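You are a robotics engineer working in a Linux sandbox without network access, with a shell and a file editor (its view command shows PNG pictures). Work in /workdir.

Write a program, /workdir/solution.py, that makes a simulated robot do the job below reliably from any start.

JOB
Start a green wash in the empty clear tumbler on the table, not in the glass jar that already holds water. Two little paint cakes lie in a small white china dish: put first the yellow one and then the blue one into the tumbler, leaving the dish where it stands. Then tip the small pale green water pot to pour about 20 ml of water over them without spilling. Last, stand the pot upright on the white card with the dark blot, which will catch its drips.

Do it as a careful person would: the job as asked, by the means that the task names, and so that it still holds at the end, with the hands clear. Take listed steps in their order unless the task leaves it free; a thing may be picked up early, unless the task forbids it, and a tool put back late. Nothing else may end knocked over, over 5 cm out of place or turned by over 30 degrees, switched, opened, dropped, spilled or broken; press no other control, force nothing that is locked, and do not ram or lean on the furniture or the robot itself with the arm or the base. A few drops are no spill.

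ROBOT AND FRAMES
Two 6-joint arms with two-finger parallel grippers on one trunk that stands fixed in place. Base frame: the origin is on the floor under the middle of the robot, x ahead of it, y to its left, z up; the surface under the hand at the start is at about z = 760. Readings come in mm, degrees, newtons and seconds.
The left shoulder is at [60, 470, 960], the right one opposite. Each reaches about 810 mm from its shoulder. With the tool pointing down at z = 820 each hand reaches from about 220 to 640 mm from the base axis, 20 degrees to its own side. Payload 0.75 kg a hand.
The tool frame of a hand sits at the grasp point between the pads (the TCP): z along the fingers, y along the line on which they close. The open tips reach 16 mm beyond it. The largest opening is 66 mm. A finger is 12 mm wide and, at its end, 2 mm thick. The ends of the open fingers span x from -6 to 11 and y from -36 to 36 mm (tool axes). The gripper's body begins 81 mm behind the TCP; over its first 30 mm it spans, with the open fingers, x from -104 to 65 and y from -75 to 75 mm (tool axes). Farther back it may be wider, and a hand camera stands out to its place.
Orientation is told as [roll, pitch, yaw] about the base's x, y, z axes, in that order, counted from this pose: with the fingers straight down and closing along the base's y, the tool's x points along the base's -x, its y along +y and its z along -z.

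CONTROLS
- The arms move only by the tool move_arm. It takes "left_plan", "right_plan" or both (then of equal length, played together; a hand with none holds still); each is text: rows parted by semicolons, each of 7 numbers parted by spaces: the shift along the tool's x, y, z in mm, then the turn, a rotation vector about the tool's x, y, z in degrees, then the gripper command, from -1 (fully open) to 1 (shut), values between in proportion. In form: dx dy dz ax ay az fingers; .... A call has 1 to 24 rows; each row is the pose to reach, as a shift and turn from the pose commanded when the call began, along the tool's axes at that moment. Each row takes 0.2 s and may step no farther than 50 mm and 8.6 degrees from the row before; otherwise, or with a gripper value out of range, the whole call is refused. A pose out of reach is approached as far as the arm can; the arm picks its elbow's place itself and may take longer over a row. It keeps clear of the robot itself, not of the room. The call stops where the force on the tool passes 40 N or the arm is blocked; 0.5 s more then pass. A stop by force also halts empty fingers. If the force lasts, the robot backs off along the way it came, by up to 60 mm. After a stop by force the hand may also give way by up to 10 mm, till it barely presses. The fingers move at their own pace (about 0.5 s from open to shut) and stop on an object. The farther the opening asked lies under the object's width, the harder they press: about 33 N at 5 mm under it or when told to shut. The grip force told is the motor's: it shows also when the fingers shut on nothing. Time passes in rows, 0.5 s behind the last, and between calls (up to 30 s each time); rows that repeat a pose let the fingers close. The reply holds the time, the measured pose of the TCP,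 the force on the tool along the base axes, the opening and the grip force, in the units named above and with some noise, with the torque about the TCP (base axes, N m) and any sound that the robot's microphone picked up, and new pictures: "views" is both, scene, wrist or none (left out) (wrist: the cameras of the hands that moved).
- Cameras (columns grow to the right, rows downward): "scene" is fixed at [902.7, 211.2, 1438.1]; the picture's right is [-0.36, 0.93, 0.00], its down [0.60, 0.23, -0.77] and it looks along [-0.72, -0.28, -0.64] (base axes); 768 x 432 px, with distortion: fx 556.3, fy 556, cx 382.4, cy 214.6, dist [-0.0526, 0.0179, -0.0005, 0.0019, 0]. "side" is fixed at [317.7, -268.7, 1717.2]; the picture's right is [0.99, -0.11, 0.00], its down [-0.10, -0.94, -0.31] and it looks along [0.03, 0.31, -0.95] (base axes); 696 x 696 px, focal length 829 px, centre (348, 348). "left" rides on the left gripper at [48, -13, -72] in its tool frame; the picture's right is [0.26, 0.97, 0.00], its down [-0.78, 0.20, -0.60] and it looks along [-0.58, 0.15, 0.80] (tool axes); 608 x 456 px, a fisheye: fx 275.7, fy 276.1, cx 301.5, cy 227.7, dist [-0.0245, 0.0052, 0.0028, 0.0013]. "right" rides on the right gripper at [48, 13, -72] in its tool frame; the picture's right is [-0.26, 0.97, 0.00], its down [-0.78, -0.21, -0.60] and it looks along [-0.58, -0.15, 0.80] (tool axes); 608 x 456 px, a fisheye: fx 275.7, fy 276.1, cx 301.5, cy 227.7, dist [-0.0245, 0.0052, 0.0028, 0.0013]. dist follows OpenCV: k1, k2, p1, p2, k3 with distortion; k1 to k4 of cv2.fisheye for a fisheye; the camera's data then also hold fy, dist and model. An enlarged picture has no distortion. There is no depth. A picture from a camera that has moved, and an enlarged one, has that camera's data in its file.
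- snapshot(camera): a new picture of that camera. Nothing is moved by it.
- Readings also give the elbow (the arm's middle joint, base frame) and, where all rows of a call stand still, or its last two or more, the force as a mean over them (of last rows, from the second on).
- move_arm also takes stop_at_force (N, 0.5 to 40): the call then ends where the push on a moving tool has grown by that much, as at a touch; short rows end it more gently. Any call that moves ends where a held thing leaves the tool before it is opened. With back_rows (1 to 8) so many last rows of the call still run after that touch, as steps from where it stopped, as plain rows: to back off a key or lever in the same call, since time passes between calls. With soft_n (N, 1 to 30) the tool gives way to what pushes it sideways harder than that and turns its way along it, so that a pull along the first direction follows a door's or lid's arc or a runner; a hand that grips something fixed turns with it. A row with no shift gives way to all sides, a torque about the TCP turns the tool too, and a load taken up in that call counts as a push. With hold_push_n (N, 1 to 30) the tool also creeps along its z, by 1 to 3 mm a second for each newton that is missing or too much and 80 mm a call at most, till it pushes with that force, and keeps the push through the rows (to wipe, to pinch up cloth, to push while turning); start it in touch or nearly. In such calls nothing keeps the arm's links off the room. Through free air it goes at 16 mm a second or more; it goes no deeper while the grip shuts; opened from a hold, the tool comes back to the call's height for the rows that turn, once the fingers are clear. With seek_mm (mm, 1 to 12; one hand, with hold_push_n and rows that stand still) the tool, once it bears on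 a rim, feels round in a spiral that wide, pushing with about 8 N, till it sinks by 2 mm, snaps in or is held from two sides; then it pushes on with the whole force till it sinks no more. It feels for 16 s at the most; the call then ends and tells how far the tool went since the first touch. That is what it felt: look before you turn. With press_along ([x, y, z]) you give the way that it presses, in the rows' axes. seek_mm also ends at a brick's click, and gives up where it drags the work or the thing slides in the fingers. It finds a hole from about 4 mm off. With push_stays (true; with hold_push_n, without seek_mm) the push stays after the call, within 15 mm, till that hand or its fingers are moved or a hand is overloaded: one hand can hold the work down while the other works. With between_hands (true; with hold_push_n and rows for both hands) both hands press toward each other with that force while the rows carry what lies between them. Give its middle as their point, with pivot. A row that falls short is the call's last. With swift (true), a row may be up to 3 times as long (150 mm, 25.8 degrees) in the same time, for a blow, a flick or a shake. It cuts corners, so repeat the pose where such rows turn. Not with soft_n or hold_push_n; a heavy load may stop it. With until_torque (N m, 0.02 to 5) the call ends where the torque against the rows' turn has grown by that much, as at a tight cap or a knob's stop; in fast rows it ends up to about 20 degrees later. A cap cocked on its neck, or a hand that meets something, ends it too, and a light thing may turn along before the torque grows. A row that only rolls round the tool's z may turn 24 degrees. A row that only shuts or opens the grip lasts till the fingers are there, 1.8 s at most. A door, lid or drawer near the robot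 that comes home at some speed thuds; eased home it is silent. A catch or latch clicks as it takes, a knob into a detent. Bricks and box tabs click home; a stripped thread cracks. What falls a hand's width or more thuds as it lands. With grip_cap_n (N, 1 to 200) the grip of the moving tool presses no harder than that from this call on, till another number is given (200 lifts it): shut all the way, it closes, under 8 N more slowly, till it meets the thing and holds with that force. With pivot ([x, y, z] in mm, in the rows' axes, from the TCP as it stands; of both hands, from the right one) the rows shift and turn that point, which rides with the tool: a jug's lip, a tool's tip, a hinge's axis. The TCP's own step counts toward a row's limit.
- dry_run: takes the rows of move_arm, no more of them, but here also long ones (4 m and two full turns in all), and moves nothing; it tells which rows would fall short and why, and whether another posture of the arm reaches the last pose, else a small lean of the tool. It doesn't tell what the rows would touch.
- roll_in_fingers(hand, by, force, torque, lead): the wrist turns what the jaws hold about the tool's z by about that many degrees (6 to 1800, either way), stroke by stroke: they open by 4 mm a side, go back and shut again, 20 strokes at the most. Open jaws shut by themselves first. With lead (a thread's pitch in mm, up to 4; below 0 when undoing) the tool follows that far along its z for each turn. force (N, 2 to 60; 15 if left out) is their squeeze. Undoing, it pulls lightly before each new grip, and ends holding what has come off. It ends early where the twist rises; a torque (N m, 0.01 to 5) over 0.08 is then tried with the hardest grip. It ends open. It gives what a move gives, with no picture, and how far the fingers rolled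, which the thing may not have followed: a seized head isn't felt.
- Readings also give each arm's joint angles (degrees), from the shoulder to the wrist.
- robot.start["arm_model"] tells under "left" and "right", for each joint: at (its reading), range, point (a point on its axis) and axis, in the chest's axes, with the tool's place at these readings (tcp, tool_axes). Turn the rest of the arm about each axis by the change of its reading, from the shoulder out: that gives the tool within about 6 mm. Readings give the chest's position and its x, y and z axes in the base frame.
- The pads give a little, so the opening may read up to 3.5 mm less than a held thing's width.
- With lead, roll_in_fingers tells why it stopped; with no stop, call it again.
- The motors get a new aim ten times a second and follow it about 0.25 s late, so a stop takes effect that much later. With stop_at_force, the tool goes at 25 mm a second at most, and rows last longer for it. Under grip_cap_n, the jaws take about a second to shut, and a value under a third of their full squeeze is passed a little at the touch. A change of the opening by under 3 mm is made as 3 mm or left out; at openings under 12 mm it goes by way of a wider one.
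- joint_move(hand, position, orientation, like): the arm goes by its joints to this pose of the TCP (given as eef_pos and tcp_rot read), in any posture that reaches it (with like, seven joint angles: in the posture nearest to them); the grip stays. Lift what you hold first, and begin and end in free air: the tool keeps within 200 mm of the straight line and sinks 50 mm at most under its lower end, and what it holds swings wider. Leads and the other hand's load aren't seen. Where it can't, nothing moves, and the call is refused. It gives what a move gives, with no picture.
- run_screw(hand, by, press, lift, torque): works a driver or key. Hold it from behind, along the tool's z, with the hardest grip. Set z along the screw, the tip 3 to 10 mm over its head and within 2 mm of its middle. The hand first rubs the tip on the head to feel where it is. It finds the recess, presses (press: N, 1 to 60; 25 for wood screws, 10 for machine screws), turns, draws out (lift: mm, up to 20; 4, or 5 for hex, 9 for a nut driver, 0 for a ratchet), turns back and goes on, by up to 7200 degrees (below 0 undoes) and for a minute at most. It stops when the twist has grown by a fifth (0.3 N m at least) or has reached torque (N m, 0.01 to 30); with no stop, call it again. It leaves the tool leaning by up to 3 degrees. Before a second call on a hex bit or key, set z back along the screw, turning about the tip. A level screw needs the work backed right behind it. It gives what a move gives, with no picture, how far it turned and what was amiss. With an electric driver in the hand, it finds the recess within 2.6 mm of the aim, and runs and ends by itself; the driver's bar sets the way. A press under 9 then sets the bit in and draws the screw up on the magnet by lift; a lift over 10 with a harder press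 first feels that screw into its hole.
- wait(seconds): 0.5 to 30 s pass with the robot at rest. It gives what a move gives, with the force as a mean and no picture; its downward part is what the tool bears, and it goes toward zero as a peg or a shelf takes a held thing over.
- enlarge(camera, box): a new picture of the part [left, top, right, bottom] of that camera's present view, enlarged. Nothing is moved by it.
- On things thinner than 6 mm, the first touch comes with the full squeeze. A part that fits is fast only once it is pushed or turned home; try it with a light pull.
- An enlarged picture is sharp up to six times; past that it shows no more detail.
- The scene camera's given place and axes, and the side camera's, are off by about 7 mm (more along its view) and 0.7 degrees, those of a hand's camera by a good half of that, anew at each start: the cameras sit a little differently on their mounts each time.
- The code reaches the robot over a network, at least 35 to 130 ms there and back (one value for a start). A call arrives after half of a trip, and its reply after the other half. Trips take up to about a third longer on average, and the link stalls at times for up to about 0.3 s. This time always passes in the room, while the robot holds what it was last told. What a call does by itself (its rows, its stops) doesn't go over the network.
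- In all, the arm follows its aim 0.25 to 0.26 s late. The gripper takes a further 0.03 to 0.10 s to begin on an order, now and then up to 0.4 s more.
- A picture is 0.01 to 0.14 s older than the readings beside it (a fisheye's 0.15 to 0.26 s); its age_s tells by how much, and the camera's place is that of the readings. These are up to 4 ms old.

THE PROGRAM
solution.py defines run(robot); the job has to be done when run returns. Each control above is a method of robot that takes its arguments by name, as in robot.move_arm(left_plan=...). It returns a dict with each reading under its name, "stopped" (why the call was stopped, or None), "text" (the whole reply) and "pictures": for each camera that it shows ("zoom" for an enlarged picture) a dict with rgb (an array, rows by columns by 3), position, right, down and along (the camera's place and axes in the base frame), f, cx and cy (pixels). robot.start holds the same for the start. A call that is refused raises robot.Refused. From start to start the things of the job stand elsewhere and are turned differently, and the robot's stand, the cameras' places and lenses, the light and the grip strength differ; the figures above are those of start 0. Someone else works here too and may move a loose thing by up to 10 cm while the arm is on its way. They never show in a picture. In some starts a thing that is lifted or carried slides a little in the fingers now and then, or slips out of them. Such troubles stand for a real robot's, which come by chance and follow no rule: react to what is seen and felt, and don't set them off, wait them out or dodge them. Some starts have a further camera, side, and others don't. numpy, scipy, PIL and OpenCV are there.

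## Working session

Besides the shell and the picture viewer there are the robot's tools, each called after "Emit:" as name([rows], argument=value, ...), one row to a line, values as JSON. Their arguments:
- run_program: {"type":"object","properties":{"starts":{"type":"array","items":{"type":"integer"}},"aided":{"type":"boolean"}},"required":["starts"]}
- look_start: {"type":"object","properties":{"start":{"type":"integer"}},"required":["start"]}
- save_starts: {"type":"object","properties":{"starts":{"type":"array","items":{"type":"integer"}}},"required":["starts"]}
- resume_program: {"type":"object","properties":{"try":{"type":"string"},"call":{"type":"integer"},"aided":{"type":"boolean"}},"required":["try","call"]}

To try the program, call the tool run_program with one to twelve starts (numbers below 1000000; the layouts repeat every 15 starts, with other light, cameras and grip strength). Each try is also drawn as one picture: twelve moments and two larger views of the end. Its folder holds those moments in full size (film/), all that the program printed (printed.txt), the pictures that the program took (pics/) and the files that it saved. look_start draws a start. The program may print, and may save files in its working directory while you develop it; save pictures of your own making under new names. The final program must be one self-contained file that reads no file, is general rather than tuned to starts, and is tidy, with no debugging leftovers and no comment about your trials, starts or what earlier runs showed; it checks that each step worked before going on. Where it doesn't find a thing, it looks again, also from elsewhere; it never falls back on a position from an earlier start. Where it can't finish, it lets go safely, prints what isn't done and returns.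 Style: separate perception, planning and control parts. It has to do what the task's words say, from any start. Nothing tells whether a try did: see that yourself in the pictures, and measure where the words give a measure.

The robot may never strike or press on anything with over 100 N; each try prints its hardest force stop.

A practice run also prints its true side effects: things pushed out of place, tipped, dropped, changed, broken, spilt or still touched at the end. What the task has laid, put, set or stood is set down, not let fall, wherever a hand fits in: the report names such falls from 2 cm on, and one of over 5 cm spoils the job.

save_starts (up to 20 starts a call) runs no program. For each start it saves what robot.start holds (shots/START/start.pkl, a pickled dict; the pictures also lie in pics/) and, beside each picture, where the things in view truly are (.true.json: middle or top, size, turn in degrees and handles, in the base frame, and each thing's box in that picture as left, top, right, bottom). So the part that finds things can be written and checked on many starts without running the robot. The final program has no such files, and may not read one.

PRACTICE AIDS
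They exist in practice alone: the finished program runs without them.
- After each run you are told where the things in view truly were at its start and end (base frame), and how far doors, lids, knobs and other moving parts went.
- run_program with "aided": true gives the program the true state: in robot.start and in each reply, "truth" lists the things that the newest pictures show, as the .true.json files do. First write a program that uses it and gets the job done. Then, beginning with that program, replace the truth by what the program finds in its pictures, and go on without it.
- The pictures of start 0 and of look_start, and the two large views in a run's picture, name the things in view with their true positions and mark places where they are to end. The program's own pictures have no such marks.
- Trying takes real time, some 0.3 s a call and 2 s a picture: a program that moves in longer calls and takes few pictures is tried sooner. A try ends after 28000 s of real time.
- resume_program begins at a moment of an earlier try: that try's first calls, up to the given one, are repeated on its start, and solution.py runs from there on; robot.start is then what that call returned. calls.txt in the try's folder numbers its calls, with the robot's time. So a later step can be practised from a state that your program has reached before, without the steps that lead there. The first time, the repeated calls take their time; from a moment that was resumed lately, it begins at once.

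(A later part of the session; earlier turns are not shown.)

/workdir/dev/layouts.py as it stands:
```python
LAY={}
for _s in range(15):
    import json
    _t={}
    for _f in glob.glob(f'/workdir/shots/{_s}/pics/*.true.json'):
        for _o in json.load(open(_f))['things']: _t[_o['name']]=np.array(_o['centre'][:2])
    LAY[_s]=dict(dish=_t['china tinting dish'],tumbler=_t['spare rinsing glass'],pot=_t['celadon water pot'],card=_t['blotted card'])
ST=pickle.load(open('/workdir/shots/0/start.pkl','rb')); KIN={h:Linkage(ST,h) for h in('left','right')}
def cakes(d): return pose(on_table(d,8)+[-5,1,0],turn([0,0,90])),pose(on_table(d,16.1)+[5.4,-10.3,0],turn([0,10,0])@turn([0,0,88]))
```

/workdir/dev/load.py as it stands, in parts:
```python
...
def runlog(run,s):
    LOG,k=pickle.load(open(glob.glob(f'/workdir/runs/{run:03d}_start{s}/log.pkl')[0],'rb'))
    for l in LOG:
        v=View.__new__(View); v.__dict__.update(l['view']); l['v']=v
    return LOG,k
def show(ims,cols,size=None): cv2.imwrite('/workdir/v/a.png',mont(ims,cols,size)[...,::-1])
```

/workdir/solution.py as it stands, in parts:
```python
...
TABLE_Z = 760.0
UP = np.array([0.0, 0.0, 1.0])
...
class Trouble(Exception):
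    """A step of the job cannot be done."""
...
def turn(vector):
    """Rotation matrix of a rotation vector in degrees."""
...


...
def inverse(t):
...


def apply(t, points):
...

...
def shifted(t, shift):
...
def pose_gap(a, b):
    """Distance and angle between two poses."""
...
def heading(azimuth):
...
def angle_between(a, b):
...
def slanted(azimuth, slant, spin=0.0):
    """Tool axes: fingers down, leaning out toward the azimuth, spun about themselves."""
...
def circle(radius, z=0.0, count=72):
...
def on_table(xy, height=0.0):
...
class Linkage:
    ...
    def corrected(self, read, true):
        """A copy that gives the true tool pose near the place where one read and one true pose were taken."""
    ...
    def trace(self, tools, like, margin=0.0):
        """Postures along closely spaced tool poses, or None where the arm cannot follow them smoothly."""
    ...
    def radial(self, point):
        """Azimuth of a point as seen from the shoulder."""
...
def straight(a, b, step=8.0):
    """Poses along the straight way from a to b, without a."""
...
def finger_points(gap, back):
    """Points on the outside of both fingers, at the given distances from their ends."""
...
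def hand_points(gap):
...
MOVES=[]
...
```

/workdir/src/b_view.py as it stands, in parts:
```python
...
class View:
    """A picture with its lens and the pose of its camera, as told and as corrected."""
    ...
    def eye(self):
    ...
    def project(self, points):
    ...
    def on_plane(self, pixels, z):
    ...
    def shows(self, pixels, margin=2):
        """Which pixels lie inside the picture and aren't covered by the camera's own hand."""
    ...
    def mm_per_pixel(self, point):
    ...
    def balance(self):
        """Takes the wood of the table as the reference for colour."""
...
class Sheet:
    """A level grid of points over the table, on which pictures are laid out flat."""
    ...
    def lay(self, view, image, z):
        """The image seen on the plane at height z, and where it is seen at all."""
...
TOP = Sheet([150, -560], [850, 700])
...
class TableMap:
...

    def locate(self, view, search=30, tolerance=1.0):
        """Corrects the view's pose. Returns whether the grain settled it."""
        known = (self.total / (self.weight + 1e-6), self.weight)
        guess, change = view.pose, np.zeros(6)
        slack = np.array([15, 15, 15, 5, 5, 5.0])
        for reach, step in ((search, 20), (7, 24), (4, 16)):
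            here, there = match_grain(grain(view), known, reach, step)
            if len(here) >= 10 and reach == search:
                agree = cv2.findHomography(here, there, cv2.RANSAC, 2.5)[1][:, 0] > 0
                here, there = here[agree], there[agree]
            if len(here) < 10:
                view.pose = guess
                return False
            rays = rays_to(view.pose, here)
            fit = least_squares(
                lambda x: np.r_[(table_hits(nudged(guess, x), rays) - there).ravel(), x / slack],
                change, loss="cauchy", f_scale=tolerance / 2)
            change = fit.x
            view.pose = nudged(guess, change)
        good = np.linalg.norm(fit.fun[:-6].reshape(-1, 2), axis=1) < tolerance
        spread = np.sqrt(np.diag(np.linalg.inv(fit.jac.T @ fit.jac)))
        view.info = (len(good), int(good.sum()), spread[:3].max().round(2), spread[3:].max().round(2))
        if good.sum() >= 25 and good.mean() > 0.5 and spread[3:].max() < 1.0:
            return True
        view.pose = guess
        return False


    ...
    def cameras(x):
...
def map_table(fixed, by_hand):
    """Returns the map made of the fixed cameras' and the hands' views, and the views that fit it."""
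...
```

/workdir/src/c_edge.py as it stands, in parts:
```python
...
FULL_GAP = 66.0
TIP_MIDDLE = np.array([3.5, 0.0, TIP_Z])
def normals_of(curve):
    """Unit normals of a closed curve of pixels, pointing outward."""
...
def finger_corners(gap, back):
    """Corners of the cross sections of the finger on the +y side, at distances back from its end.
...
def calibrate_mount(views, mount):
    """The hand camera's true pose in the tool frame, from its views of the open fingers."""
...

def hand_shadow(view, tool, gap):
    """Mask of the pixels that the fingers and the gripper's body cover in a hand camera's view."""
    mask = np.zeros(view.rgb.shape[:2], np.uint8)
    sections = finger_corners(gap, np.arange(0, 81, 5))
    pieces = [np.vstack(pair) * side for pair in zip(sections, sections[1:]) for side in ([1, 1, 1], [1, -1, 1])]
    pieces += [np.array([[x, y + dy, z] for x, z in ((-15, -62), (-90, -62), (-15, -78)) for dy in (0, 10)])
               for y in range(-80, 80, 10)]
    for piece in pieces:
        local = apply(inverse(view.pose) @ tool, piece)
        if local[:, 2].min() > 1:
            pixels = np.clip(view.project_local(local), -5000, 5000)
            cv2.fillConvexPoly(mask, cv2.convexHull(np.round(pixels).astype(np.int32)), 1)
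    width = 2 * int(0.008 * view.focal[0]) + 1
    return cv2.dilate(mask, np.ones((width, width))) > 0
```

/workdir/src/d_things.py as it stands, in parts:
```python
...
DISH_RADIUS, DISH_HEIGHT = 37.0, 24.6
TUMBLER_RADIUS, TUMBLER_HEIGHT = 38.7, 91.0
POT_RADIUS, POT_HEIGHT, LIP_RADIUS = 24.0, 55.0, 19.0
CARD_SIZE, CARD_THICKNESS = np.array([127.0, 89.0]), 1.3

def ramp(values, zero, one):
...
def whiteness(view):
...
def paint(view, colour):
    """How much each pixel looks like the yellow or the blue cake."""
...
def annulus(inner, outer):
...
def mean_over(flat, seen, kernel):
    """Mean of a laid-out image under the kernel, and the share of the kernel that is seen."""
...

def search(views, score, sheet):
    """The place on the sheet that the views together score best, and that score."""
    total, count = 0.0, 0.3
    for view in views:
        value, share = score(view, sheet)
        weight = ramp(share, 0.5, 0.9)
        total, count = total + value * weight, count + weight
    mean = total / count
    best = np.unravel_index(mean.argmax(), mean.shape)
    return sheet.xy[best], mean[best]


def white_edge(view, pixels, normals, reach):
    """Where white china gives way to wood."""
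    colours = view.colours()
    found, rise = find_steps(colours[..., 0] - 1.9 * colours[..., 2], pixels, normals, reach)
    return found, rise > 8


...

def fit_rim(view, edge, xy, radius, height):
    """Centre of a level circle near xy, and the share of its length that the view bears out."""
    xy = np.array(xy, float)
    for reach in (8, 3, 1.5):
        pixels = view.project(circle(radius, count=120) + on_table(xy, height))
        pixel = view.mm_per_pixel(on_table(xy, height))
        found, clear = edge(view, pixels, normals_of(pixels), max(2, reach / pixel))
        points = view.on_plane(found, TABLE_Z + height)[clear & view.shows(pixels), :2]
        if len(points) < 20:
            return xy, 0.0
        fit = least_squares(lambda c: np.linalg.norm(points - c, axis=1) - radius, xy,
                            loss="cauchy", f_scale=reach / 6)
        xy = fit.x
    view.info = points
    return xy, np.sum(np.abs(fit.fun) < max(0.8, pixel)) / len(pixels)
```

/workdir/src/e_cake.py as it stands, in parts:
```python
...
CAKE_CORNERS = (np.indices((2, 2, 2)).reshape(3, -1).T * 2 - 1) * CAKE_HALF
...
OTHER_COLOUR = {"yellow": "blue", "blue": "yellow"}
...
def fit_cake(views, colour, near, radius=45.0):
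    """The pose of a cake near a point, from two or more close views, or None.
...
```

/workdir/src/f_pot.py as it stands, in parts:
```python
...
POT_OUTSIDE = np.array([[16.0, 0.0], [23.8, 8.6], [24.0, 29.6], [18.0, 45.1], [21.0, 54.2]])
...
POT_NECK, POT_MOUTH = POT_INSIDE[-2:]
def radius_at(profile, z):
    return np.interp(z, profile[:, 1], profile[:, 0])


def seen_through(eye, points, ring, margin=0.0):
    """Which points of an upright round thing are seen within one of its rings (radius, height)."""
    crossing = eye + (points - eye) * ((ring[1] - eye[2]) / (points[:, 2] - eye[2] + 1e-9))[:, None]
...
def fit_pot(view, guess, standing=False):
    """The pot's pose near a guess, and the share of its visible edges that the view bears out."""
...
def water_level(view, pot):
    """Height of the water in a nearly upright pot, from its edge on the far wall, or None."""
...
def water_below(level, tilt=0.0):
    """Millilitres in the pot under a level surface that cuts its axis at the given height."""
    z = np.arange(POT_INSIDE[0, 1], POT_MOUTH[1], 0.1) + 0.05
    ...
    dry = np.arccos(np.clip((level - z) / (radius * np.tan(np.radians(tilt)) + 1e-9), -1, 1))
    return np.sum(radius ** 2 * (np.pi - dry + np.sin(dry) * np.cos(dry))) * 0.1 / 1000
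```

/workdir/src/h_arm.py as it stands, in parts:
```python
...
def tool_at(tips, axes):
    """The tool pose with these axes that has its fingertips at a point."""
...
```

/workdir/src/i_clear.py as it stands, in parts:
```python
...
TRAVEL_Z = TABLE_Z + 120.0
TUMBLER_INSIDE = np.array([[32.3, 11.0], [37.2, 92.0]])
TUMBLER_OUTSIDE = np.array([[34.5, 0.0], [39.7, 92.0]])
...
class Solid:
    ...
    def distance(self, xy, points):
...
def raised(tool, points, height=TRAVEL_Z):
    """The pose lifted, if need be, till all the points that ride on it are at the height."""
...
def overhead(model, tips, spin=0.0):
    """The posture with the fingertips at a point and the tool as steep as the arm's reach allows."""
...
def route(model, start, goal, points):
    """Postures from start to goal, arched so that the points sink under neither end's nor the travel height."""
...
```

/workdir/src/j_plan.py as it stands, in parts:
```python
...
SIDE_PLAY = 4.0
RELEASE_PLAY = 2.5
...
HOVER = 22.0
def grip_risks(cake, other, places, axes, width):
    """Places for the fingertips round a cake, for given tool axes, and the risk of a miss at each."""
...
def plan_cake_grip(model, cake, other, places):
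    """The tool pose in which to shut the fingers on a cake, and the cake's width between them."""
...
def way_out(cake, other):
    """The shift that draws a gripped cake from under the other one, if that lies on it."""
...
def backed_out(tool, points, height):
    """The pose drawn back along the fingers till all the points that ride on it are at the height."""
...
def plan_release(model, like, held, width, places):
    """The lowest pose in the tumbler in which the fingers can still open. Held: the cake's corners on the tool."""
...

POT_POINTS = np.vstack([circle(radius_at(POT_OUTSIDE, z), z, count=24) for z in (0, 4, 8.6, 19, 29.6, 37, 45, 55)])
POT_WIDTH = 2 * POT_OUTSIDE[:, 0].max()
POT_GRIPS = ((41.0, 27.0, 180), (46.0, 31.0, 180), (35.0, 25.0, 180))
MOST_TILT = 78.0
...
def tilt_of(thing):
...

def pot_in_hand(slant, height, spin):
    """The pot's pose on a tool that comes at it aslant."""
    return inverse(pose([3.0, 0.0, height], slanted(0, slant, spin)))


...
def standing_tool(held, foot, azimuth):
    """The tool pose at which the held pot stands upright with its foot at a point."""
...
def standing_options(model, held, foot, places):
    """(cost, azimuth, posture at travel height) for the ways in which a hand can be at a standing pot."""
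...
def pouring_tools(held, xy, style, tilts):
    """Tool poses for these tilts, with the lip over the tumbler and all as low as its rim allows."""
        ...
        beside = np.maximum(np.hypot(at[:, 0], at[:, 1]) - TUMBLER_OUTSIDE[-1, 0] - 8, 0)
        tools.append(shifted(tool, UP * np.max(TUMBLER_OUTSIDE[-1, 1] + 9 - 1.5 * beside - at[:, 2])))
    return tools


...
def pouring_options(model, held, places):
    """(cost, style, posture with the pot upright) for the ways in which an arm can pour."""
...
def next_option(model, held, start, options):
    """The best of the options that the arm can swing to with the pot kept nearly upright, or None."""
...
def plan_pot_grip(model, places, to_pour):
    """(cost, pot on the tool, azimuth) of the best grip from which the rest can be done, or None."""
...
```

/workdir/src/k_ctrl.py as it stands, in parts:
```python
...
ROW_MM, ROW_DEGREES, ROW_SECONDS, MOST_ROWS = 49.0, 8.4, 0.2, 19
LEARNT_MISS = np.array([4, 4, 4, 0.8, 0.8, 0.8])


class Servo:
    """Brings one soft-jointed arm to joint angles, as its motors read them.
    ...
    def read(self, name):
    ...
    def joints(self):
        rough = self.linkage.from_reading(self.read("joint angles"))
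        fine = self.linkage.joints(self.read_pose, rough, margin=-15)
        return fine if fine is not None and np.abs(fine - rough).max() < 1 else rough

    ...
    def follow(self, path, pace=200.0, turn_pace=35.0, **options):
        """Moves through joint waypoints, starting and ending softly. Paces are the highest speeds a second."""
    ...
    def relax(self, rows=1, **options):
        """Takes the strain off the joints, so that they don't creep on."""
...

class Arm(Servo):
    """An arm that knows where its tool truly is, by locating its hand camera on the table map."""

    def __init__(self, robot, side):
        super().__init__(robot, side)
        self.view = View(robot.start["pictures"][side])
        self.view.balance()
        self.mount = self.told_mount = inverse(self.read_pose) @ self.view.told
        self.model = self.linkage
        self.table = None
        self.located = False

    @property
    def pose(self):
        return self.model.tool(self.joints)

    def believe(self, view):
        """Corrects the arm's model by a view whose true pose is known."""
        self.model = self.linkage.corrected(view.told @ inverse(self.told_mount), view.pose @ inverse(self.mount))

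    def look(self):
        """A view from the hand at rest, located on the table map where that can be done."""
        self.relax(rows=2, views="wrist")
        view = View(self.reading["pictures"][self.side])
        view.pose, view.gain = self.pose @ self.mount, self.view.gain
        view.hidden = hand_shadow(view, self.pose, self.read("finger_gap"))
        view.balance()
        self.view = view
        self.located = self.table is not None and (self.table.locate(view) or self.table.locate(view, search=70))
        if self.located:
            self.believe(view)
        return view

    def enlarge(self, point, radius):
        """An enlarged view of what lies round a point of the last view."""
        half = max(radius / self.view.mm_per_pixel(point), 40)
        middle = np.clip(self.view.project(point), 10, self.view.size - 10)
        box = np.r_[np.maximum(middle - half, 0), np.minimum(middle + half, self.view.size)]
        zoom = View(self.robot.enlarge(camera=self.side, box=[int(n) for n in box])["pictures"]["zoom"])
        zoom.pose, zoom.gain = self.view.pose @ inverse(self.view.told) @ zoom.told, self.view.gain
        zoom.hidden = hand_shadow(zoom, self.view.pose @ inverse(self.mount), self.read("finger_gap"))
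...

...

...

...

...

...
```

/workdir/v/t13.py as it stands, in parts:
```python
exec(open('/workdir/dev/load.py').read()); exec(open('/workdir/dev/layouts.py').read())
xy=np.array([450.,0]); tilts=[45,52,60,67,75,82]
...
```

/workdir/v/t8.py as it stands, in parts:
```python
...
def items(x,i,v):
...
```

```bash
cd /workdir; python3 - <<'E'
def rep(p,a,b,n=1):
    s=open(p).read(); assert s.count(a)>=1,(p,a); open(p,'w').write(s.replace(a,b))
rep('src/j_plan.py','''def pot_in_hand(slant, height, spin):
    """The pot's pose on a tool that comes at it aslant."""
    return inverse(pose([3.0, 0.0, height], slanted(0, slant, spin)))''','''def pot_in_hand(slant, height):
    """The pot's pose on a tool that takes its belly aslant, with the hand camera above its mouth."""
    return inverse(pose([-3.0, 0.0, height], slanted(0, slant, 180)))''')
rep('src/j_plan.py',"POT_GRIPS = ((41.0, 27.0, 180), (46.0, 31.0, 180), (35.0, 25.0, 180))","POT_GRIPS = ((41.0, 27.0), (46.0, 31.0), (35.0, 25.0))")
rep('src/j_plan.py','''        tools.append(shifted(tool, UP * np.max(TUMBLER_OUTSIDE[-1, 1] + 9 - 1.5 * beside - at[:, 2])))
''','''        above = 9 + max(0.0, 20 - tilt / 2)
        tools.append(shifted(tool, UP * np.max(TUMBLER_OUTSIDE[-1, 1] + above - 1.5 * beside - at[:, 2])))
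''')
rep('src/j_plan.py','''POT_POINTS = np.vstack([circle(radius_at(POT_OUTSIDE, z), z, count=24) for z in (0, 4, 8.6, 19, 29.6, 37, 45, 55)])
''','')
rep('src/f_pot.py','''    return np.interp(z, profile[:, 1], profile[:, 0])
''','''    return np.interp(z, profile[:, 1], profile[:, 0])


POT_POINTS = np.vstack([circle(radius_at(POT_OUTSIDE, z), z, count=24) for z in (0, 4, 8.6, 19, 29.6, 37, 45, 55)])
''')
rep('src/f_pot.py','''    return np.sum(radius ** 2 * (np.pi - dry + np.sin(dry) * np.cos(dry))) * 0.1 / 1000
''','''    return np.sum(radius ** 2 * (np.pi - dry + np.sin(dry) * np.cos(dry))) * 0.1 / 1000


def tilt_that_leaves(millilitres):
    """The tilt at which the water runs out over the neck and the lip till so much is left."""
    tilts = np.arange(88, 20, -1.0)
    left = [max(water_below(z - r * np.tan(np.radians(tilt)), tilt) for r, z in (POT_NECK, POT_MOUTH))
            for tilt in tilts]
    return np.interp(millilitres, left, tilts)


''')
rep('src/d_things.py','''POT_RADIUS, POT_HEIGHT, LIP_RADIUS = 24.0, 55.0, 19.0
''','')
s=open('src/d_things.py').read()
a=s.index('def search(views'); b=s.index('def white_edge')
s=s[:a]+'''def cake_score(colour, view, sheet):
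    """A small patch of a cake's colour."""
    flat, seen = sheet.lay(view, paint(view, colour), TABLE_Z + 10)
    patch, share = mean_over(flat, seen, annulus(0, 8))
    return patch - 2 * mean_over(flat, seen, annulus(19, 27))[0], share


def score_maps(views, score, sheet):
    """Each view's score at each place of the sheet, scaled by how well it sees the place, and these weights."""
    values, shares = np.swapaxes([score(view, sheet) for view in views], 0, 1)
    weights = ramp(shares, 0.5, 0.9)
    return values * weights, weights


'''+s[b:]
a=s.index('def fit_rim(')
s=s[:a]+'''def fit_rim(view, edge, xy, radius, height):
    """A level circle near xy: its centre, its radius as seen, and the share of it that the view bears out."""
    xy = np.array(xy, float)
    for reach in (8, 3, 1.5):
        pixels = view.project(circle(radius, count=120) + on_table(xy, height))
        pixel = view.mm_per_pixel(on_table(xy, height))
        found, clear = edge(view, pixels, normals_of(pixels), max(2, reach / pixel))
        points = view.on_plane(found, TABLE_Z + height)[clear & view.shows(pixels), :2]
        if len(points) < 20:
            return xy, radius, 0.0
        fit = least_squares(lambda c: np.linalg.norm(points - c, axis=1) - radius, xy,
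                            loss="cauchy", f_scale=reach / 6)
        xy = fit.x
    return xy, radius + np.median(fit.fun), np.sum(np.abs(fit.fun) < max(0.8, pixel)) / len(pixels)


def fit_card(views, near):
    """The card's middle near a point, its turn, and how clearly the views show its edges there."""
    sheet = Sheet(near - 130, near + 130, step=2.0)
    laid = [sheet.lay(view, whiteness(view), TABLE_Z + CARD_THICKNESS) for view in views]
    white = np.max([flat * seen for flat, seen in laid], axis=0)
    seen = np.any([seen for _, seen in laid], axis=0)
    close = np.linalg.norm(sheet.xy - near, axis=-1) < 35
    around = np.stack(np.indices((91, 91)), -1) * 2.0 - 90
    fits = []
    for angle in range(0, 180, 3):
        beyond = np.max(np.abs(around @ turn(UP * angle)[:2, :2]) - CARD_SIZE / 2, axis=-1)
        bands = [(np.abs(beyond - middle) < 4).astype(np.float32) for middle in (-4, 4)]
        (inner, share), (outer, _) = (mean_over(white, seen, band / band.sum()) for band in bands)
        score = (inner - outer) * ramp(share, 0.1, 0.4) * close
        fits.append((sheet.xy.reshape(-1, 2)[score.argmax()], angle, score.max()))
    return max(fits, key=lambda fit: fit[2])


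'''
open('src/d_things.py','w').write(s)
rep('src/c_edge.py','''def hand_shadow(view, tool, gap):
    """Mask of the pixels that the fingers and the gripper's body cover in a hand camera's view."""
    mask = np.zeros(view.rgb.shape[:2], np.uint8)
    sections = finger_corners(gap, np.arange(0, 81, 5))
    pieces = [np.vstack(pair) * side for pair in zip(sections, sections[1:]) for side in ([1, 1, 1], [1, -1, 1])]
    pieces += [np.array([[x, y + dy, z] for x, z in ((-15, -62), (-90, -62), (-15, -78)) for dy in (0, 10)])
               for y in range(-80, 80, 10)]
    for piece in pieces:
        local = apply(inverse(view.pose) @ tool, piece)
''','''def hand_shadow(view, tool, gap):
    """Mask of the pixels that the fingers and the gripper's body cover in a hand camera's view."""
    sections = finger_corners(gap, np.arange(0, 81, 5))
    pieces = [np.vstack(pair) * side for pair in zip(sections, sections[1:]) for side in ([1, 1, 1], [1, -1, 1])]
    pieces += [np.array([[x, y + dy, z] for x, z in ((-15, -62), (-90, -62), (-15, -78)) for dy in (0, 10)])
               for y in range(-80, 80, 10)]
    return shadow(view, tool, pieces)


def shadow(view, frame, pieces):
    """Mask of the pixels covered by convex pieces, each given by points in the frame."""
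    mask = np.zeros(view.rgb.shape[:2], np.uint8)
    for piece in pieces:
        local = apply(inverse(view.pose) @ frame, piece)
''')
rep('src/b_view.py','''    def locate(self, view, search=30, tolerance=1.0):''','''    def rescale(self, xy, factor):
        """Stretches the map about a point of the table."""
        warp = np.c_[factor * np.eye(2), (1 - factor) * (xy - TOP.low)[::-1]]
        self.total, self.weight = (cv2.warpAffine(layer, warp, TOP.shape[::-1]) for layer in (self.total, self.weight))

    def locate(self, view, search=30, tolerance=1.0):''')
rep('src/k_ctrl.py',"fine = self.linkage.joints(self.read_pose, rough, margin=-15)","fine = self.linkage.joints(self.read_pose, margin=-15)")
s=open('src/k_ctrl.py').read()
a=s.index('class Arm(Servo)')
s=s[:a]+'''class Arm(Servo):
    """An arm that knows where its tool truly is, by locating its hand camera on the table map."""

    def __init__(self, robot, side):
        super().__init__(robot, side)
        self.view = View(robot.start["pictures"][side])
        self.view.balance()
        self.mount = self.told_mount = inverse(self.read_pose) @ self.view.told
        self.model = self.linkage
        self.outward = np.array([1, np.sign(self.linkage.shoulder[1]), 1])
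        self.table = None
        self.located = False
        self.parked = False
        self.load = np.zeros((0, 3))

    @property
    def pose(self):
        return self.model.tool(self.joints)

    @property
    def points(self):
        """Points on the hand and on what it holds, in the tool frame."""
        return np.vstack([hand_points(self.read("finger_gap")), self.load])

    @property
    def holding(self):
        return self.gap == 0 and self.read("finger_gap") > 3

    def calibrate(self, views):
        """Finds how the camera sits on the hand, from its views with open fingers."""
        self.mount = calibrate_mount(views, self.told_mount)
        for view in views:
            view.pose = view.told @ inverse(self.told_mount) @ self.mount
            view.hidden = hand_shadow(view, view.pose @ inverse(self.mount), FULL_GAP)

    def believe(self, view):
        """Corrects the arm's model by a view whose true pose is known."""
        self.model = self.linkage.corrected(view.told @ inverse(self.told_mount), view.pose @ inverse(self.mount))

    def look(self):
        """A view from the hand at rest, located on the table map where that can be done."""
        self.relax(rows=2, views="wrist")
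        view = View(self.reading["pictures"][self.side])
        view.pose, view.gain = self.pose @ self.mount, self.view.gain
        view.hidden = hand_shadow(view, self.pose, self.read("finger_gap"))
        if len(self.load):
            view.hidden |= shadow(view, self.pose, [self.load])
        view.balance()
        self.view = view
        self.located = self.table is not None and (self.table.locate(view) or self.table.locate(view, search=70))
        if self.located:
            self.believe(view)
        return view

    def enlarge(self, point, radius):
        """An enlarged view of what lies round a point of the last view."""
        half = max(radius / self.view.mm_per_pixel(point), 40)
        middle = np.clip(self.view.project(point), 10, self.view.size - 10)
        box = np.r_[np.maximum(middle - half, 0), np.minimum(middle + half, self.view.size)]
        zoom = View(self.robot.enlarge(camera=self.side, box=[int(n) for n in box])["pictures"]["zoom"])
        zoom.pose, zoom.gain = self.view.pose @ inverse(self.view.told) @ zoom.told, self.view.gain
        zoom.hidden = hand_shadow(zoom, self.view.pose @ inverse(self.mount), self.read("finger_gap"))
        return zoom

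    def move(self, path, pace, turn_pace):
        if path is None:
            raise Trouble(f"a pose is out of the {self.side} arm's reach")
        self.parked = False
        if not self.follow(path, pace, turn_pace):
            raise Trouble(f"the {self.side} arm was stopped: {self.reading['stopped']}")

    def travel(self, q):
        """Swings to a posture, high above the things on the table."""
        path = None if q is None else route(self.model, self.joints, q, self.points)
        self.move(path, *((150, 35) if self.holding else (300, 50)))

    def glide(self, *tools, pace=100.0, turn_pace=30.0):
        """Moves the tool along straight lines through the poses."""
        self.move(self.model.trace(straight(self.pose, *tools), margin=-4), pace, turn_pace)

    def settle(self, tool, tolerance, tries=3):
        """Corrects the tool's pose till the fingertips are within the tolerance, or the tries are used up."""
        for _ in range(tries):
            if np.linalg.norm(apply(tool, TIP_MIDDLE) - apply(self.pose, TIP_MIDDLE)) < tolerance:
                return
            self.glide(tool, pace=50)

    def rise(self, back=0.0):
        """Draws the hand back along its fingers by so much, and then up to the travel height."""
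        if apply(self.pose, self.points)[:, 2].min() > TRAVEL_Z - 10:
            return
        drawn = self.pose @ pose(-UP * back)
        path = self.model.trace(straight(self.pose, drawn, raised(drawn, self.points)), margin=-4)
        if path is None:
            path = [self.joints]
            while apply(self.model.tool(path[-1]), self.points)[:, 2].min() < TRAVEL_Z:
                path.append(path[-1] - np.eye(6)[1])
        self.move(path, 100, 30)

    def park(self):
        """Takes the hand aside, out of the other's way and of the cameras' sight of the things."""
        if not self.parked:
            self.rise()
            self.travel(overhead(self.model, PARKING * self.outward))
            self.parked = True

    def shut(self, force):
        """Shuts the fingers and returns the gap that is left."""
        self.gap = 0.0
        self.relax(rows=6, grip_cap_n=force)
        return self.read("finger_gap")

    def open(self, gap=FULL_GAP):
        self.gap, self.load = gap, self.load[:0]
        self.relax(rows=4)


'''
s=s.replace('''LEARNT_MISS = np.array([4, 4, 4, 0.8, 0.8, 0.8])
''','''LEARNT_MISS = np.array([4, 4, 4, 0.8, 0.8, 0.8])
PARKING = np.array([260.0, 480.0, 1045.0])
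''')
open('src/k_ctrl.py','w').write(s)
E
cat > src/g_room.py <<'E'
# ======================================================================================
# Perception: keeping track of the table
# ======================================================================================

WORK_AREA = Sheet([200, -380], [680, 480])
FINDERS = {"dish": (dish_score, 0.6), "tumbler": (tumbler_score, 0.22),
           "pot": (pot_score, 0.2), "card": (card_score, 0.5)}


class Room:
    """What is known of the table: its map, the fixed cameras' true poses and the places of the things."""

    def __init__(self, robot, by_hand):
        self.robot = robot
        fixed = {name: self.snapshot(name) for name in ("scene", "side") if name in robot.start["pictures"]}
        self.table, self.first_views = map_table(list(fixed.values()), by_hand)
        self.cameras = {name: view.pose for name, view in fixed.items() if view in self.first_views}
        self.places = {}
        self.scaled = False

    def snapshot(self, name):
        view = View(self.robot.snapshot(camera=name)["pictures"][name])
        view.balance()
        return view

    def fixed_views(self):
        views = [self.snapshot(name) for name in self.cameras]
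        for view, camera in zip(views, self.cameras.values()):
            view.pose = camera
        return views

    def find(self, views):
        """Looks for all the things, wherever they are. Returns the names of those that the views don't show."""
        missing = []
        for name, (score, least) in FINDERS.items():
            values, weights = score_maps(views, score, WORK_AREA)
            mean = values.sum(0) / (weights.sum(0) + 0.3)
            if mean.max() > least:
                self.places[name] = WORK_AREA.xy.reshape(-1, 2)[mean.argmax()]
            else:
                missing.append(name)
        return missing

    def refresh(self, views):
        """Follows things that no view shows in their old places and some view shows nearby."""
        for name, xy in self.places.items():
            score, least = FINDERS[name]
            sheet = Sheet(xy - 180, xy + 180)
            away = np.linalg.norm(sheet.xy - xy, axis=-1)
            best = score_maps(views, score, sheet)[0].max(0) * (away < 130)
            if best.max() > least and best[away < 7].max() < 0.6 * best.max():
                self.places[name] = sheet.xy.reshape(-1, 2)[best.argmax()]

    def rescale(self, view, radius):
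        """Sets the map's scale by the dish, which the view shows with this radius."""
        height = view.eye[2] - TABLE_Z
        factor = height / (radius / DISH_RADIUS * (height - DISH_HEIGHT) + DISH_HEIGHT)
        if abs(factor - 1) < 0.025:
            middle = self.places["dish"]
            self.table.rescale(middle, factor)
            self.places = {name: middle + factor * (xy - middle) for name, xy in self.places.items()}
            self.cameras = {name: shifted(camera, (factor - 1) * (camera[:3, 3] - on_table(middle)))
                            for name, camera in self.cameras.items()}
        self.scaled = True

    def patches(self, views, colour, near):
        """Places within reach of a fall from near a point that may be a cake, nearest first."""
        sheet = Sheet(near - 280, near + 280)
        best = score_maps(views, lambda view, sheet: cake_score(colour, view, sheet), sheet)[0].max(0)
        spots = []
        while best.max() > 0.3:
            spots.append(sheet.xy.reshape(-1, 2)[best.argmax()])
            best[np.linalg.norm(sheet.xy - spots[-1], axis=-1) < 25] = 0
        return sorted(spots, key=lambda xy: np.linalg.norm(xy - near))


E
cat > src/m_job.py <<'E'
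# ======================================================================================
# The job
# ======================================================================================

DOSE, DOSE_SLACK = 20.0, 1.5
CAKE_GRIP, POT_GRIP = 15.0, 200.0
ATTEMPTS = 6
LOOKOUTS = np.array([[330.0, 285.0, 1045.0], [400.0, 155.0, 945.0]])
FURTHER_LOOKOUTS = np.array([[300.0, 30.0, 980.0], [470.0, 60.0, 1000.0], [470.0, 300.0, 1020.0]])


class Job:
    def __init__(self, robot):
        self.robot = robot
        self.arms = [Arm(robot, side) for side in ("left", "right")]
        self.arm = self.arms[0]
        self.room = None
        self.lost_at = {}
        self.decoys = []
        self.held = None
        self.water_at_first = self.water = None

    @property
    def places(self):
        return self.room.places

    def use(self, arm):
        if arm is not self.arm:
            self.arm.park()
        self.arm = arm

    def use_nearest(self, *points):
        self.use(min(self.arms, key=lambda arm: max(arm.linkage.distance(point) for point in points)))

    def attempt(self, step, *arguments):
        """Runs a step, and again from what is then seen for as long as it runs into trouble."""
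        for left in reversed(range(ATTEMPTS)):
            try:
                return step(*arguments)
            except Trouble as trouble:
                if not left:
                    raise
                print(f"Trying again: {trouble}.")
                self.recover()

    def recover(self):
        arm = self.arm
        arm.relax(rows=2)
        if not arm.holding and len(arm.load):
            arm.load, self.held = arm.load[:0], None
        arm.rise(back=0 if self.held is not None else 30)
        if not arm.holding:
            arm.open()

    # ---- looking ----

    def survey(self):
        """Maps the table from all cameras and finds the dish, the tumbler, the pot and the card."""
        by_hand = []
        for arm in self.arms:
            views = [arm.view]
            for tips in LOOKOUTS:
                arm.travel(overhead(arm.model, tips * arm.outward))
                views.insert(0, arm.look())
            arm.park()
            arm.calibrate(views)
            by_hand.append(views)
        self.room = Room(self.robot, by_hand)
        for arm, views in zip(self.arms, by_hand):
            arm.table = self.room.table
            arm.believe(views[0])
        if self.room.find(self.room.first_views):
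            self.search_all()

    def search_all(self):
        """Looks over the whole table again, from other places."""
        views = []
        for arm in self.arms:
            self.use(arm)
            for tips in FURTHER_LOOKOUTS:
                arm.travel(overhead(arm.model, tips * arm.outward))
                views.append(arm.look())
        self.arm.park()
        missing = set(self.room.find(views + self.room.fixed_views())) - set(self.places)
        if missing:
            raise Trouble(f"the {' and the '.join(sorted(missing))} could not be found")

    def look(self, everywhere=False):
        """Looks with the working hand, or with the fixed cameras too, and notes what has been moved."""
        views = [self.arm.look()] + (self.room.fixed_views() if everywhere else [])
        self.room.refresh(views)
        return views

    def look_down_at(self, xy, back, everywhere=False):
        """Looks from the travel height, with the fingertips so far short of a place."""
        model = self.arm.model
        self.arm.travel(overhead(model, on_table(xy, TRAVEL_Z - TABLE_Z) - back * heading(model.radial(xy))))
        return self.look(everywhere)

    def note(self, name, xy, leeway):
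        """Notes a thing's measured place. A thing that has gone farther than the leeway calls for a new plan."""
        moved = np.linalg.norm(xy - self.planned[name])
        self.places[name] = xy
        if moved > leeway:
            raise Trouble(f"the {name} is not where it was")

    def commit(self):
        """Remembers the places on which the coming moves are planned."""
        self.planned = dict(self.places)

    def check_unmoved(self):
        """Calls for a new plan if a thing near the hand has been moved since the plan was made."""
        for name, xy in self.places.items():
            if np.linalg.norm(xy - self.planned[name]) > 8 and np.linalg.norm(xy - self.arm.pose[:2, 3]) < 260:
                raise Trouble(f"the {name} has been moved")

    def measure_tumbler(self):
        xy, _, support = fit_rim(self.arm.view, dark_line, self.places["tumbler"], TUMBLER_RADIUS, TUMBLER_HEIGHT)
        if support < 0.25:
            raise Trouble("the tumbler's rim is not seen")
        self.places["tumbler"] = xy

    def measure_dish(self):
        """Measures the dish in the last view and returns an enlarged view of it."""
        zoom = self.arm.enlarge(on_table(self.places["dish"], 12), 52)
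        xy, radius, support = fit_rim(zoom, white_edge, self.places["dish"], DISH_RADIUS, DISH_HEIGHT)
        if support < 0.3:
            raise Trouble("the dish's rim is not seen")
        self.places["dish"] = xy
        if not self.room.scaled and support > 0.6 and self.arm.located:
            self.room.rescale(zoom, radius)
            self.look()
            return self.measure_dish()
        return zoom

    # ---- the cakes ----

    def put_cake(self, colour):
        """Takes a cake from the dish, or from where it has fallen, and lets it into the tumbler."""
        if not self.arm.holding:
            spot = self.seek_cake(colour) if colour in self.lost_at else None
            if spot is not None and np.linalg.norm(spot - self.places["tumbler"]) < TUMBLER_INSIDE[0, 0]:
                return
            self.pick_cake(colour, spot)
        try:
            self.release_cake()
        finally:
            self.lost_at[colour] = self.arm.pose[:2, 3]
        if not self.in_tumbler(colour):
            raise Trouble(f"the {colour} cake is not seen in the tumbler")

    def seek_cake(self, colour):
        """The likeliest place of a cake that has left the fingers; None if that is in the dish."""
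        near = self.lost_at[colour]
        for back in (40, 130, -40):
            views = self.look_down_at(near, back, everywhere=True)
            for spot in self.room.patches(views, colour, near):
                if all(np.linalg.norm(spot - decoy) > 20 for decoy in self.decoys):
                    return spot if np.linalg.norm(spot - self.places["dish"]) > DISH_RADIUS else None
        self.search_all()
        raise Trouble(f"the {colour} cake is not found")

    def cake_view(self, spot):
        """An enlarged view of the dish, or of a spot on the table, from the hand's last view."""
        if not self.arm.located:
            raise Trouble("the hand's place is not sure")
        return self.measure_dish() if spot is None else self.arm.enlarge(on_table(spot, 5), 45)

    def measure_cakes(self, zooms, colour, spot):
        near = on_table(self.places["dish"], 12) if spot is None else on_table(spot, 5)
        cake = fit_cake(zooms, colour, near)
        if cake is None or cake[2, 3] < TABLE_Z + 1:
            if spot is None:
                self.lost_at.setdefault(colour, near[:2])
            else:
                self.decoys.append(spot)
            raise Trouble(f"the {colour} cake is not made out")
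        return cake, fit_cake(zooms, OTHER_COLOUR[colour], near) if spot is None else None

    def pick_cake(self, colour, spot):
        self.use_nearest(self.places["dish"] if spot is None else spot, self.places["tumbler"])
        arm, zooms = self.arm, []
        for back in (55, -15):
            self.look_down_at(self.places["dish"] if spot is None else spot, back, everywhere=bool(zooms))
            if zooms:
                self.check_unmoved()
            zooms.append(self.cake_view(spot))
            self.commit()
        cake, other = self.measure_cakes(zooms, colour, spot)
        grip, width = plan_cake_grip(arm.model, cake, other, self.places)
        arm.gap = width + 24
        arm.travel(arm.model.joints(raised(grip, arm.points), margin=-4))
        self.look()
        self.check_unmoved()
        arm.glide(grip @ pose(-UP * HOVER))
        self.look()
        self.check_unmoved()
        cake, other = self.measure_cakes(zooms + [self.cake_view(spot)], colour, spot)
        tips, risks = grip_risks(cake, other, self.places, grip[:3, :3], width)
        grip = tool_at(tips[risks.argmin()], grip[:3, :3])
        arm.gap = width + 2 * SIDE_PLAY
        arm.glide(grip @ pose(-UP * 9), pace=50)
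        arm.settle(grip @ pose(-UP * 9), 1.2)
        arm.glide(grip, pace=30)
        arm.settle(grip, 1.0, tries=1)
        gap = arm.shut(CAKE_GRIP)
        if not width - 4.5 < gap < width + 2:
            arm.open(width + 2 * SIDE_PLAY)
            raise Trouble(f"the fingers missed the {colour} cake")
        arm.load = apply(inverse(arm.pose) @ cake, CAKE_CORNERS)
        arm.load[:, 1] -= arm.load[:, 1].mean()
        self.lost_at[colour] = cake[:2, 3]
        arm.glide(shifted(arm.pose, way_out(cake, other)), pace=25)
        arm.rise()

    def release_cake(self):
        arm = self.arm
        width = np.ptp(arm.load[:, 1])
        for height in (TRAVEL_Z, TABLE_Z + TUMBLER_HEIGHT + 9):
            self.commit()
            inside = plan_release(arm.model, arm.joints, arm.load, width, self.places)
            hover = backed_out(inside, np.vstack([finger_points(width, [0, 20]), arm.load]), height)
            if height == TRAVEL_Z:
                arm.travel(arm.model.joints(hover, margin=-4))
            else:
                arm.glide(hover, pace=60)
            self.look(everywhere=height == TRAVEL_Z)
            self.check_unmoved()
            self.measure_tumbler()
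            if not arm.holding:
                raise Trouble("the cake has slipped from the fingers")
        shift = np.r_[self.places["tumbler"] - self.planned["tumbler"], 0]
        inside = shifted(inside, shift)
        arm.glide(inside @ pose(-UP * 14), pace=50)
        arm.settle(inside @ pose(-UP * 14), 1.5)
        arm.glide(inside, pace=30)
        arm.open(width + 2 * RELEASE_PLAY)
        arm.glide(shifted(hover, shift), pace=60)
        arm.rise()
        arm.open()

    def in_tumbler(self, colour):
        for back in (0, 60):
            self.look_down_at(self.places["tumbler"], back)
            self.measure_tumbler()
            floor = on_table(self.places["tumbler"], TUMBLER_INSIDE[0, 1] + 6)
            if paint_within(self.arm.enlarge(floor, 50), colour, floor, TUMBLER_INSIDE[0, 0] - 4) > 60:
                return True
        return False

    # ---- the pot ----

    def measure_pot(self):
        """Measures the standing pot in the last view. Returns its pose and an enlarged view of it."""
        zoom = self.arm.enlarge(on_table(self.places["pot"], 35), 45)
        pot, support = fit_pot(zoom, pose(on_table(self.places["pot"])), standing=True)
        if support < 0.4:
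            raise Trouble("the pot is not made out")
        self.places["pot"] = pot[:2, 3]
        return pot, zoom

    def gauge_pot(self):
        """Reads how much water the standing pot holds."""
        for back in (50, 75, 30):
            self.look_down_at(self.places["pot"], back, everywhere=back == 50)
            pot, zoom = self.measure_pot()
            level = water_level(zoom, pot)
            if level is not None:
                return water_below(level)
        raise Trouble("the water in the pot is not seen")

    def plan_pot(self, to_pour):
        plans = [(plan, arm) for arm in self.arms if (plan := plan_pot_grip(arm.model, self.places, to_pour))]
        if not plans:
            raise Trouble("no arm can reach the pot and all that it is needed for")
        (_, held, azimuth), arm = min(plans, key=lambda pair: pair[0][0])
        self.use(arm)
        return held, azimuth

    def pick_pot(self, to_pour):
        self.plan_pot(to_pour)
        self.water = self.gauge_pot()
        if self.water_at_first is None:
            self.water_at_first = self.water
        held, azimuth = self.plan_pot(to_pour)
        arm = self.arm
        self.commit()

        def grip(above):
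            return standing_tool(held, on_table(self.places["pot"], above), azimuth)

        arm.travel(arm.model.joints(grip(TRAVEL_Z - TABLE_Z), margin=-4))
        for above in (45, 0):
            self.look(everywhere=above > 0)
            self.check_unmoved()
            self.measure_pot()
            arm.glide(grip(above), pace=70)
        arm.settle(grip(0), 1.5)
        if abs(arm.shut(POT_GRIP) - POT_WIDTH + 1.5) > 3.5:
            arm.open()
            raise Trouble("the fingers missed the pot")
        self.hold(held)
        del self.places["pot"]
        arm.rise()

    def hold(self, held):
        self.held, self.arm.load = held, apply(held, POT_POINTS)

    def measure_held(self):
        """Measures how the pot sits in the fingers. Returns its pose and an enlarged view of it."""
        arm = self.arm
        if not arm.holding:
            raise Trouble("the pot has slipped from the fingers")
        tool = arm.view.pose @ inverse(arm.mount)
        zoom = arm.enlarge(apply(tool @ self.held, UP * 50), 32)
        pot, support = fit_pot(zoom, tool @ self.held)
        if support < 0.3:
            raise Trouble("the pot is not made out in the fingers")
        self.hold(inverse(tool) @ pot)
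        return pot, zoom

    def tip(self, style, start, end, turn_pace):
        tilts = np.linspace(start, end, int(abs(end - start) / 4) + 2)[1:]
        self.arm.glide(*pouring_tools(self.held, self.places["tumbler"], style, tilts), pace=60, turn_pace=turn_pace)

    def pour_once(self, leave):
        """Tips the held pot over the tumbler till so much water is left in it, and reads what is left."""
        arm = self.arm
        self.look()
        self.measure_held()
        choice = next_option(arm.model, self.held, arm.joints, pouring_options(arm.model, self.held, self.places))
        if choice is None:
            self.stand_pot()
            raise Trouble("the tumbler is out of this arm's reach")
        _, style, start = choice
        self.commit()
        arm.travel(start)
        self.look(everywhere=True)
        self.check_unmoved()
        self.measure_tumbler()
        self.measure_held()
        ready, full = tilt_that_leaves(self.water) - 12, min(tilt_that_leaves(leave), MOST_TILT)
        self.tip(style, 0, ready, 25)
        try:
            self.look()
            self.check_unmoved()
            self.measure_tumbler()
            self.measure_held()
            self.tip(style, ready, full, 10)
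            self.robot.wait(seconds=2)
            arm.look()
            self.measure_held()
        finally:
            if arm.holding:
                self.tip(style, tilt_of(arm.pose @ self.held), 0, 25)
        arm.look()
        pot, zoom = self.measure_held()
        level = water_level(zoom, pot)
        self.water = leave if level is None else water_below(level, tilt_of(pot))

    def pour(self):
        if self.held is None:
            self.pick_pot(to_pour=True)
        leave = self.water_at_first - DOSE
        for _ in range(3):
            self.pour_once(leave)
            short = self.water - (self.water_at_first - DOSE)
            if short < DOSE_SLACK:
                return
            leave -= short

    def measure_card(self, views):
        xy, angle, support = fit_card(views, self.places["card"])
        if support < 0.5:
            raise Trouble("the card is not made out")
        self.places["card"] = xy
        return angle

    def stand_pot(self):
        """Stands the held pot in the middle of the card."""
        arm = self.arm
        choice = next_option(arm.model, self.held, arm.joints,
                             standing_options(arm.model, self.held, on_table(self.places["card"]), self.places))
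        if choice is None:
            raise Trouble("the card is out of this arm's reach")
        _, azimuth, start = choice
        self.commit()
        arm.travel(start)
        for above in (25, 0):
            views = self.look(everywhere=True)
            self.check_unmoved()
            self.measure_card(views)
            self.measure_held()
            tool = standing_tool(self.held, on_table(self.places["card"], CARD_THICKNESS + max(above, 5)), azimuth)
            arm.glide(tool, pace=70)
        arm.settle(tool, 1.5)
        arm.glide(shifted(tool, -UP * 7), pace=15)
        self.places["pot"] = (arm.pose @ self.held)[:2, 3]
        self.held = None
        arm.open()
        arm.rise()

    def put_pot_on_card(self):
        if self.held is None:
            self.pick_pot(to_pour=False)
        self.stand_pot()
        views = self.look_down_at(self.places["pot"], 50, everywhere=True)
        self.measure_pot()
        angle = self.measure_card(views)
        if np.any(np.abs((self.places["pot"] - self.places["card"]) @ turn(UP * angle)[:2, :2]) > CARD_SIZE / 2 - 25):
            raise Trouble("the pot does not stand well on the card")

    # ---- all of it ----

    def steps(self):
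        return [("find the things", self.survey, ()),
                ("put the yellow cake into the tumbler", self.put_cake, ("yellow",)),
                ("put the blue cake into the tumbler", self.put_cake, ("blue",)),
                ("pour the water", self.pour, ()),
                ("stand the pot on the card", self.put_pot_on_card, ())]


def run(robot):
    job = Job(robot)
    steps = job.steps()
    for number, (name, step, arguments) in enumerate(steps):
        try:
            job.attempt(step, *arguments)
        except (Trouble, robot.Refused) as trouble:
            print(f"Not done: {'; '.join(name for name, *_ in steps[number:])} ({trouble}).")
            return
    job.arm.park()
    print(f"Done: both cakes are in the tumbler, with about {job.water_at_first - job.water:.0f} ml of water.")
E
cat >> src/e_cake.py <<'E'

def paint_within(view, colour, middle, radius):
    """Square millimetres of a cake's colour that a view shows on a level disc."""
    sheet = Sheet(middle[:2] - radius, middle[:2] + radius)
    flat, seen = sheet.lay(view, paint(view, colour), middle[2])
    return np.sum(flat * seen * (np.linalg.norm(sheet.xy - middle[:2], axis=-1) < radius))


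E
cat > dev/dbg.py <<'E'

import pickle,time,traceback
np.set_printoptions(suppress=True,precision=2,linewidth=200)
LOG=[];MOVES=[];NOTES=[];STAGE=['']
def keep(tag,view,**k):
    d=dict(view.__dict__); d['hidden']=None if view.hidden is None else np.packbits(view.hidden); LOG.append(dict(tag=tag,view=d,stage=STAGE[0],n=len(MOVES),**k))
def say(*a): NOTES.append(f'[{len(MOVES)}/{len(LOG)}] '+' '.join(str(np.round(x,2)) if isinstance(x,(float,np.floating,np.ndarray)) else str(x) for x in a))
def wrap(owner,name,after):
    g=globals(); f=getattr(owner,name) if owner else g[name]
    def w(*a,**k):
        r=f(*a,**k); after(r,*a,**k); return r
    setattr(owner,name,w) if owner else g.__setitem__(name,w)
_send=Servo.send
def _logged(self,commands,**o):
    b=self.joints; c0=self.command.copy(); t0=self.reading['clock']; r=_send(self,commands,**o)
    MOVES.append(dict(side=self.side,stage=STAGE[0],before=b,c0=c0,cmds=np.array(commands),after=self.joints,t0=t0,t=self.reading['clock'],stopped=self.reading['stopped'],F=self.read('wrist_force'),gap=self.read('finger_gap'),pose=self.pose,text=self.reading['text'],truth=self.reading.get('truth')))
    if self.reading['stopped']: say('STOP',self.reading['stopped'])
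    for line in self.reading['text'].split('\n'):
        if 'sound' in line or 'hear' in line: say('SOUND',line[:150])
    return r
Servo.send=_logged
wrap(Arm,'look',lambda r,a:(keep('look',r,side=a.side,located=a.located,tool=a.pose,truth=a.reading.get('truth')),a.table is not None and not a.located and say('NOT LOCATED',getattr(r,'info',0))))
wrap(Arm,'enlarge',lambda r,a,*x:keep('zoom',r,side=a.side))
wrap(Room,'fixed_views',lambda r,*x:[keep('fixed',v) for v in r])
wrap(Room,'find',lambda r,room,v:say('find',r,room.places))
wrap(Room,'rescale',lambda r,room,v,rad:say('rescale',rad))
wrap(Arm,'shut',lambda r,a,f:say('shut',r,'tips',apply(a.pose,TIP_MIDDLE)))
wrap(Arm,'open',lambda r,a,*g:say('open',a.read('finger_gap'),'tips',apply(a.pose,TIP_MIDDLE)))
wrap(Arm,'glide',lambda r,a,*t,**k:say('glide',apply(t[-1],TIP_MIDDLE),'miss',apply(a.pose,TIP_MIDDLE)-apply(t[-1],TIP_MIDDLE),pose_gap(a.pose,t[-1])[1],'F',a.read('wrist_force')))
wrap(None,'fit_rim',lambda r,v,e,*x:say('rim',e.__name__,*r))
wrap(None,'fit_card',lambda r,*x:say('card',*r))
wrap(None,'fit_pot',lambda r,v,g,**k:say('pot',r[0][:3,3],'tilt',tilt_of(r[0]),'sup',r[1],'from guess',(inverse(g)@r[0])[:3,3],angle_between(g[:3,2],r[0][:3,2])))
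wrap(None,'water_level',lambda r,v,p:say('level',r,v.info,r and water_below(r)))
wrap(None,'fit_cake',lambda r,v,c,*x:say('cake',c,None if r is None else f'{r[:3,3]} long {r[:3,0]} up {r[:3,2]}',getattr(v[0],'info',0)))
wrap(None,'paint_within',lambda r,v,c,*x:say('paint',c,r))
wrap(None,'plan_cake_grip',lambda r,*x:say('plan grip',apply(r[0],TIP_MIDDLE),'x',r[0][:3,0],'z',r[0][:3,2],r[1]))
wrap(None,'plan_release',lambda r,*x:say('plan release',apply(r,TIP_MIDDLE),'x',r[:3,0],'z',r[:3,2]))
wrap(Job,'recover',lambda r,*x:say('RECOVERED'))
_att=Job.attempt
def _attempt(self,step,*a):
    STAGE[0]=step.__name__+''.join(a); say('=====',STAGE[0],'clock',self.arm.reading['clock']); return _att(self,step,*a)
Job.attempt=_attempt
_init=Trouble.__init__
def _ti(self,*a): _init(self,*a); say('TROUBLE',*a)
Trouble.__init__=_ti
def dump(**k):
    pickle.dump((LOG,dict(k,moves=MOVES)),open('log.pkl','wb')); open('notes.txt','w').write('\n'.join(NOTES)+'\n')
_run=run
def run(robot):
    try: _run(robot)
    finally: dump()
E
python3 - <<'E'
s=open('/workdir/dev/load.py').read()
s=s.replace("v=View.__new__(View); v.__dict__.update(l['view']); l['v']=v","v=View.__new__(View); v.__dict__.update(l['view']); l['v']=v\n        if v.hidden is not None and v.hidden.ndim==1: v.hidden=np.unpackbits(v.hidden)[:v.rgb.shape[0]*v.rgb.shape[1]].reshape(v.rgb.shape[:2])>0")
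open('/workdir/dev/load.py','w').write(s)
E
./mk.sh src/*.py dev/dbg.py; python3 -m pyflakes solution.py 2>&1 | head; python3 -c "exec(open('solution.py').read())"
```

```text
python3.13: No module named pyflakes
```

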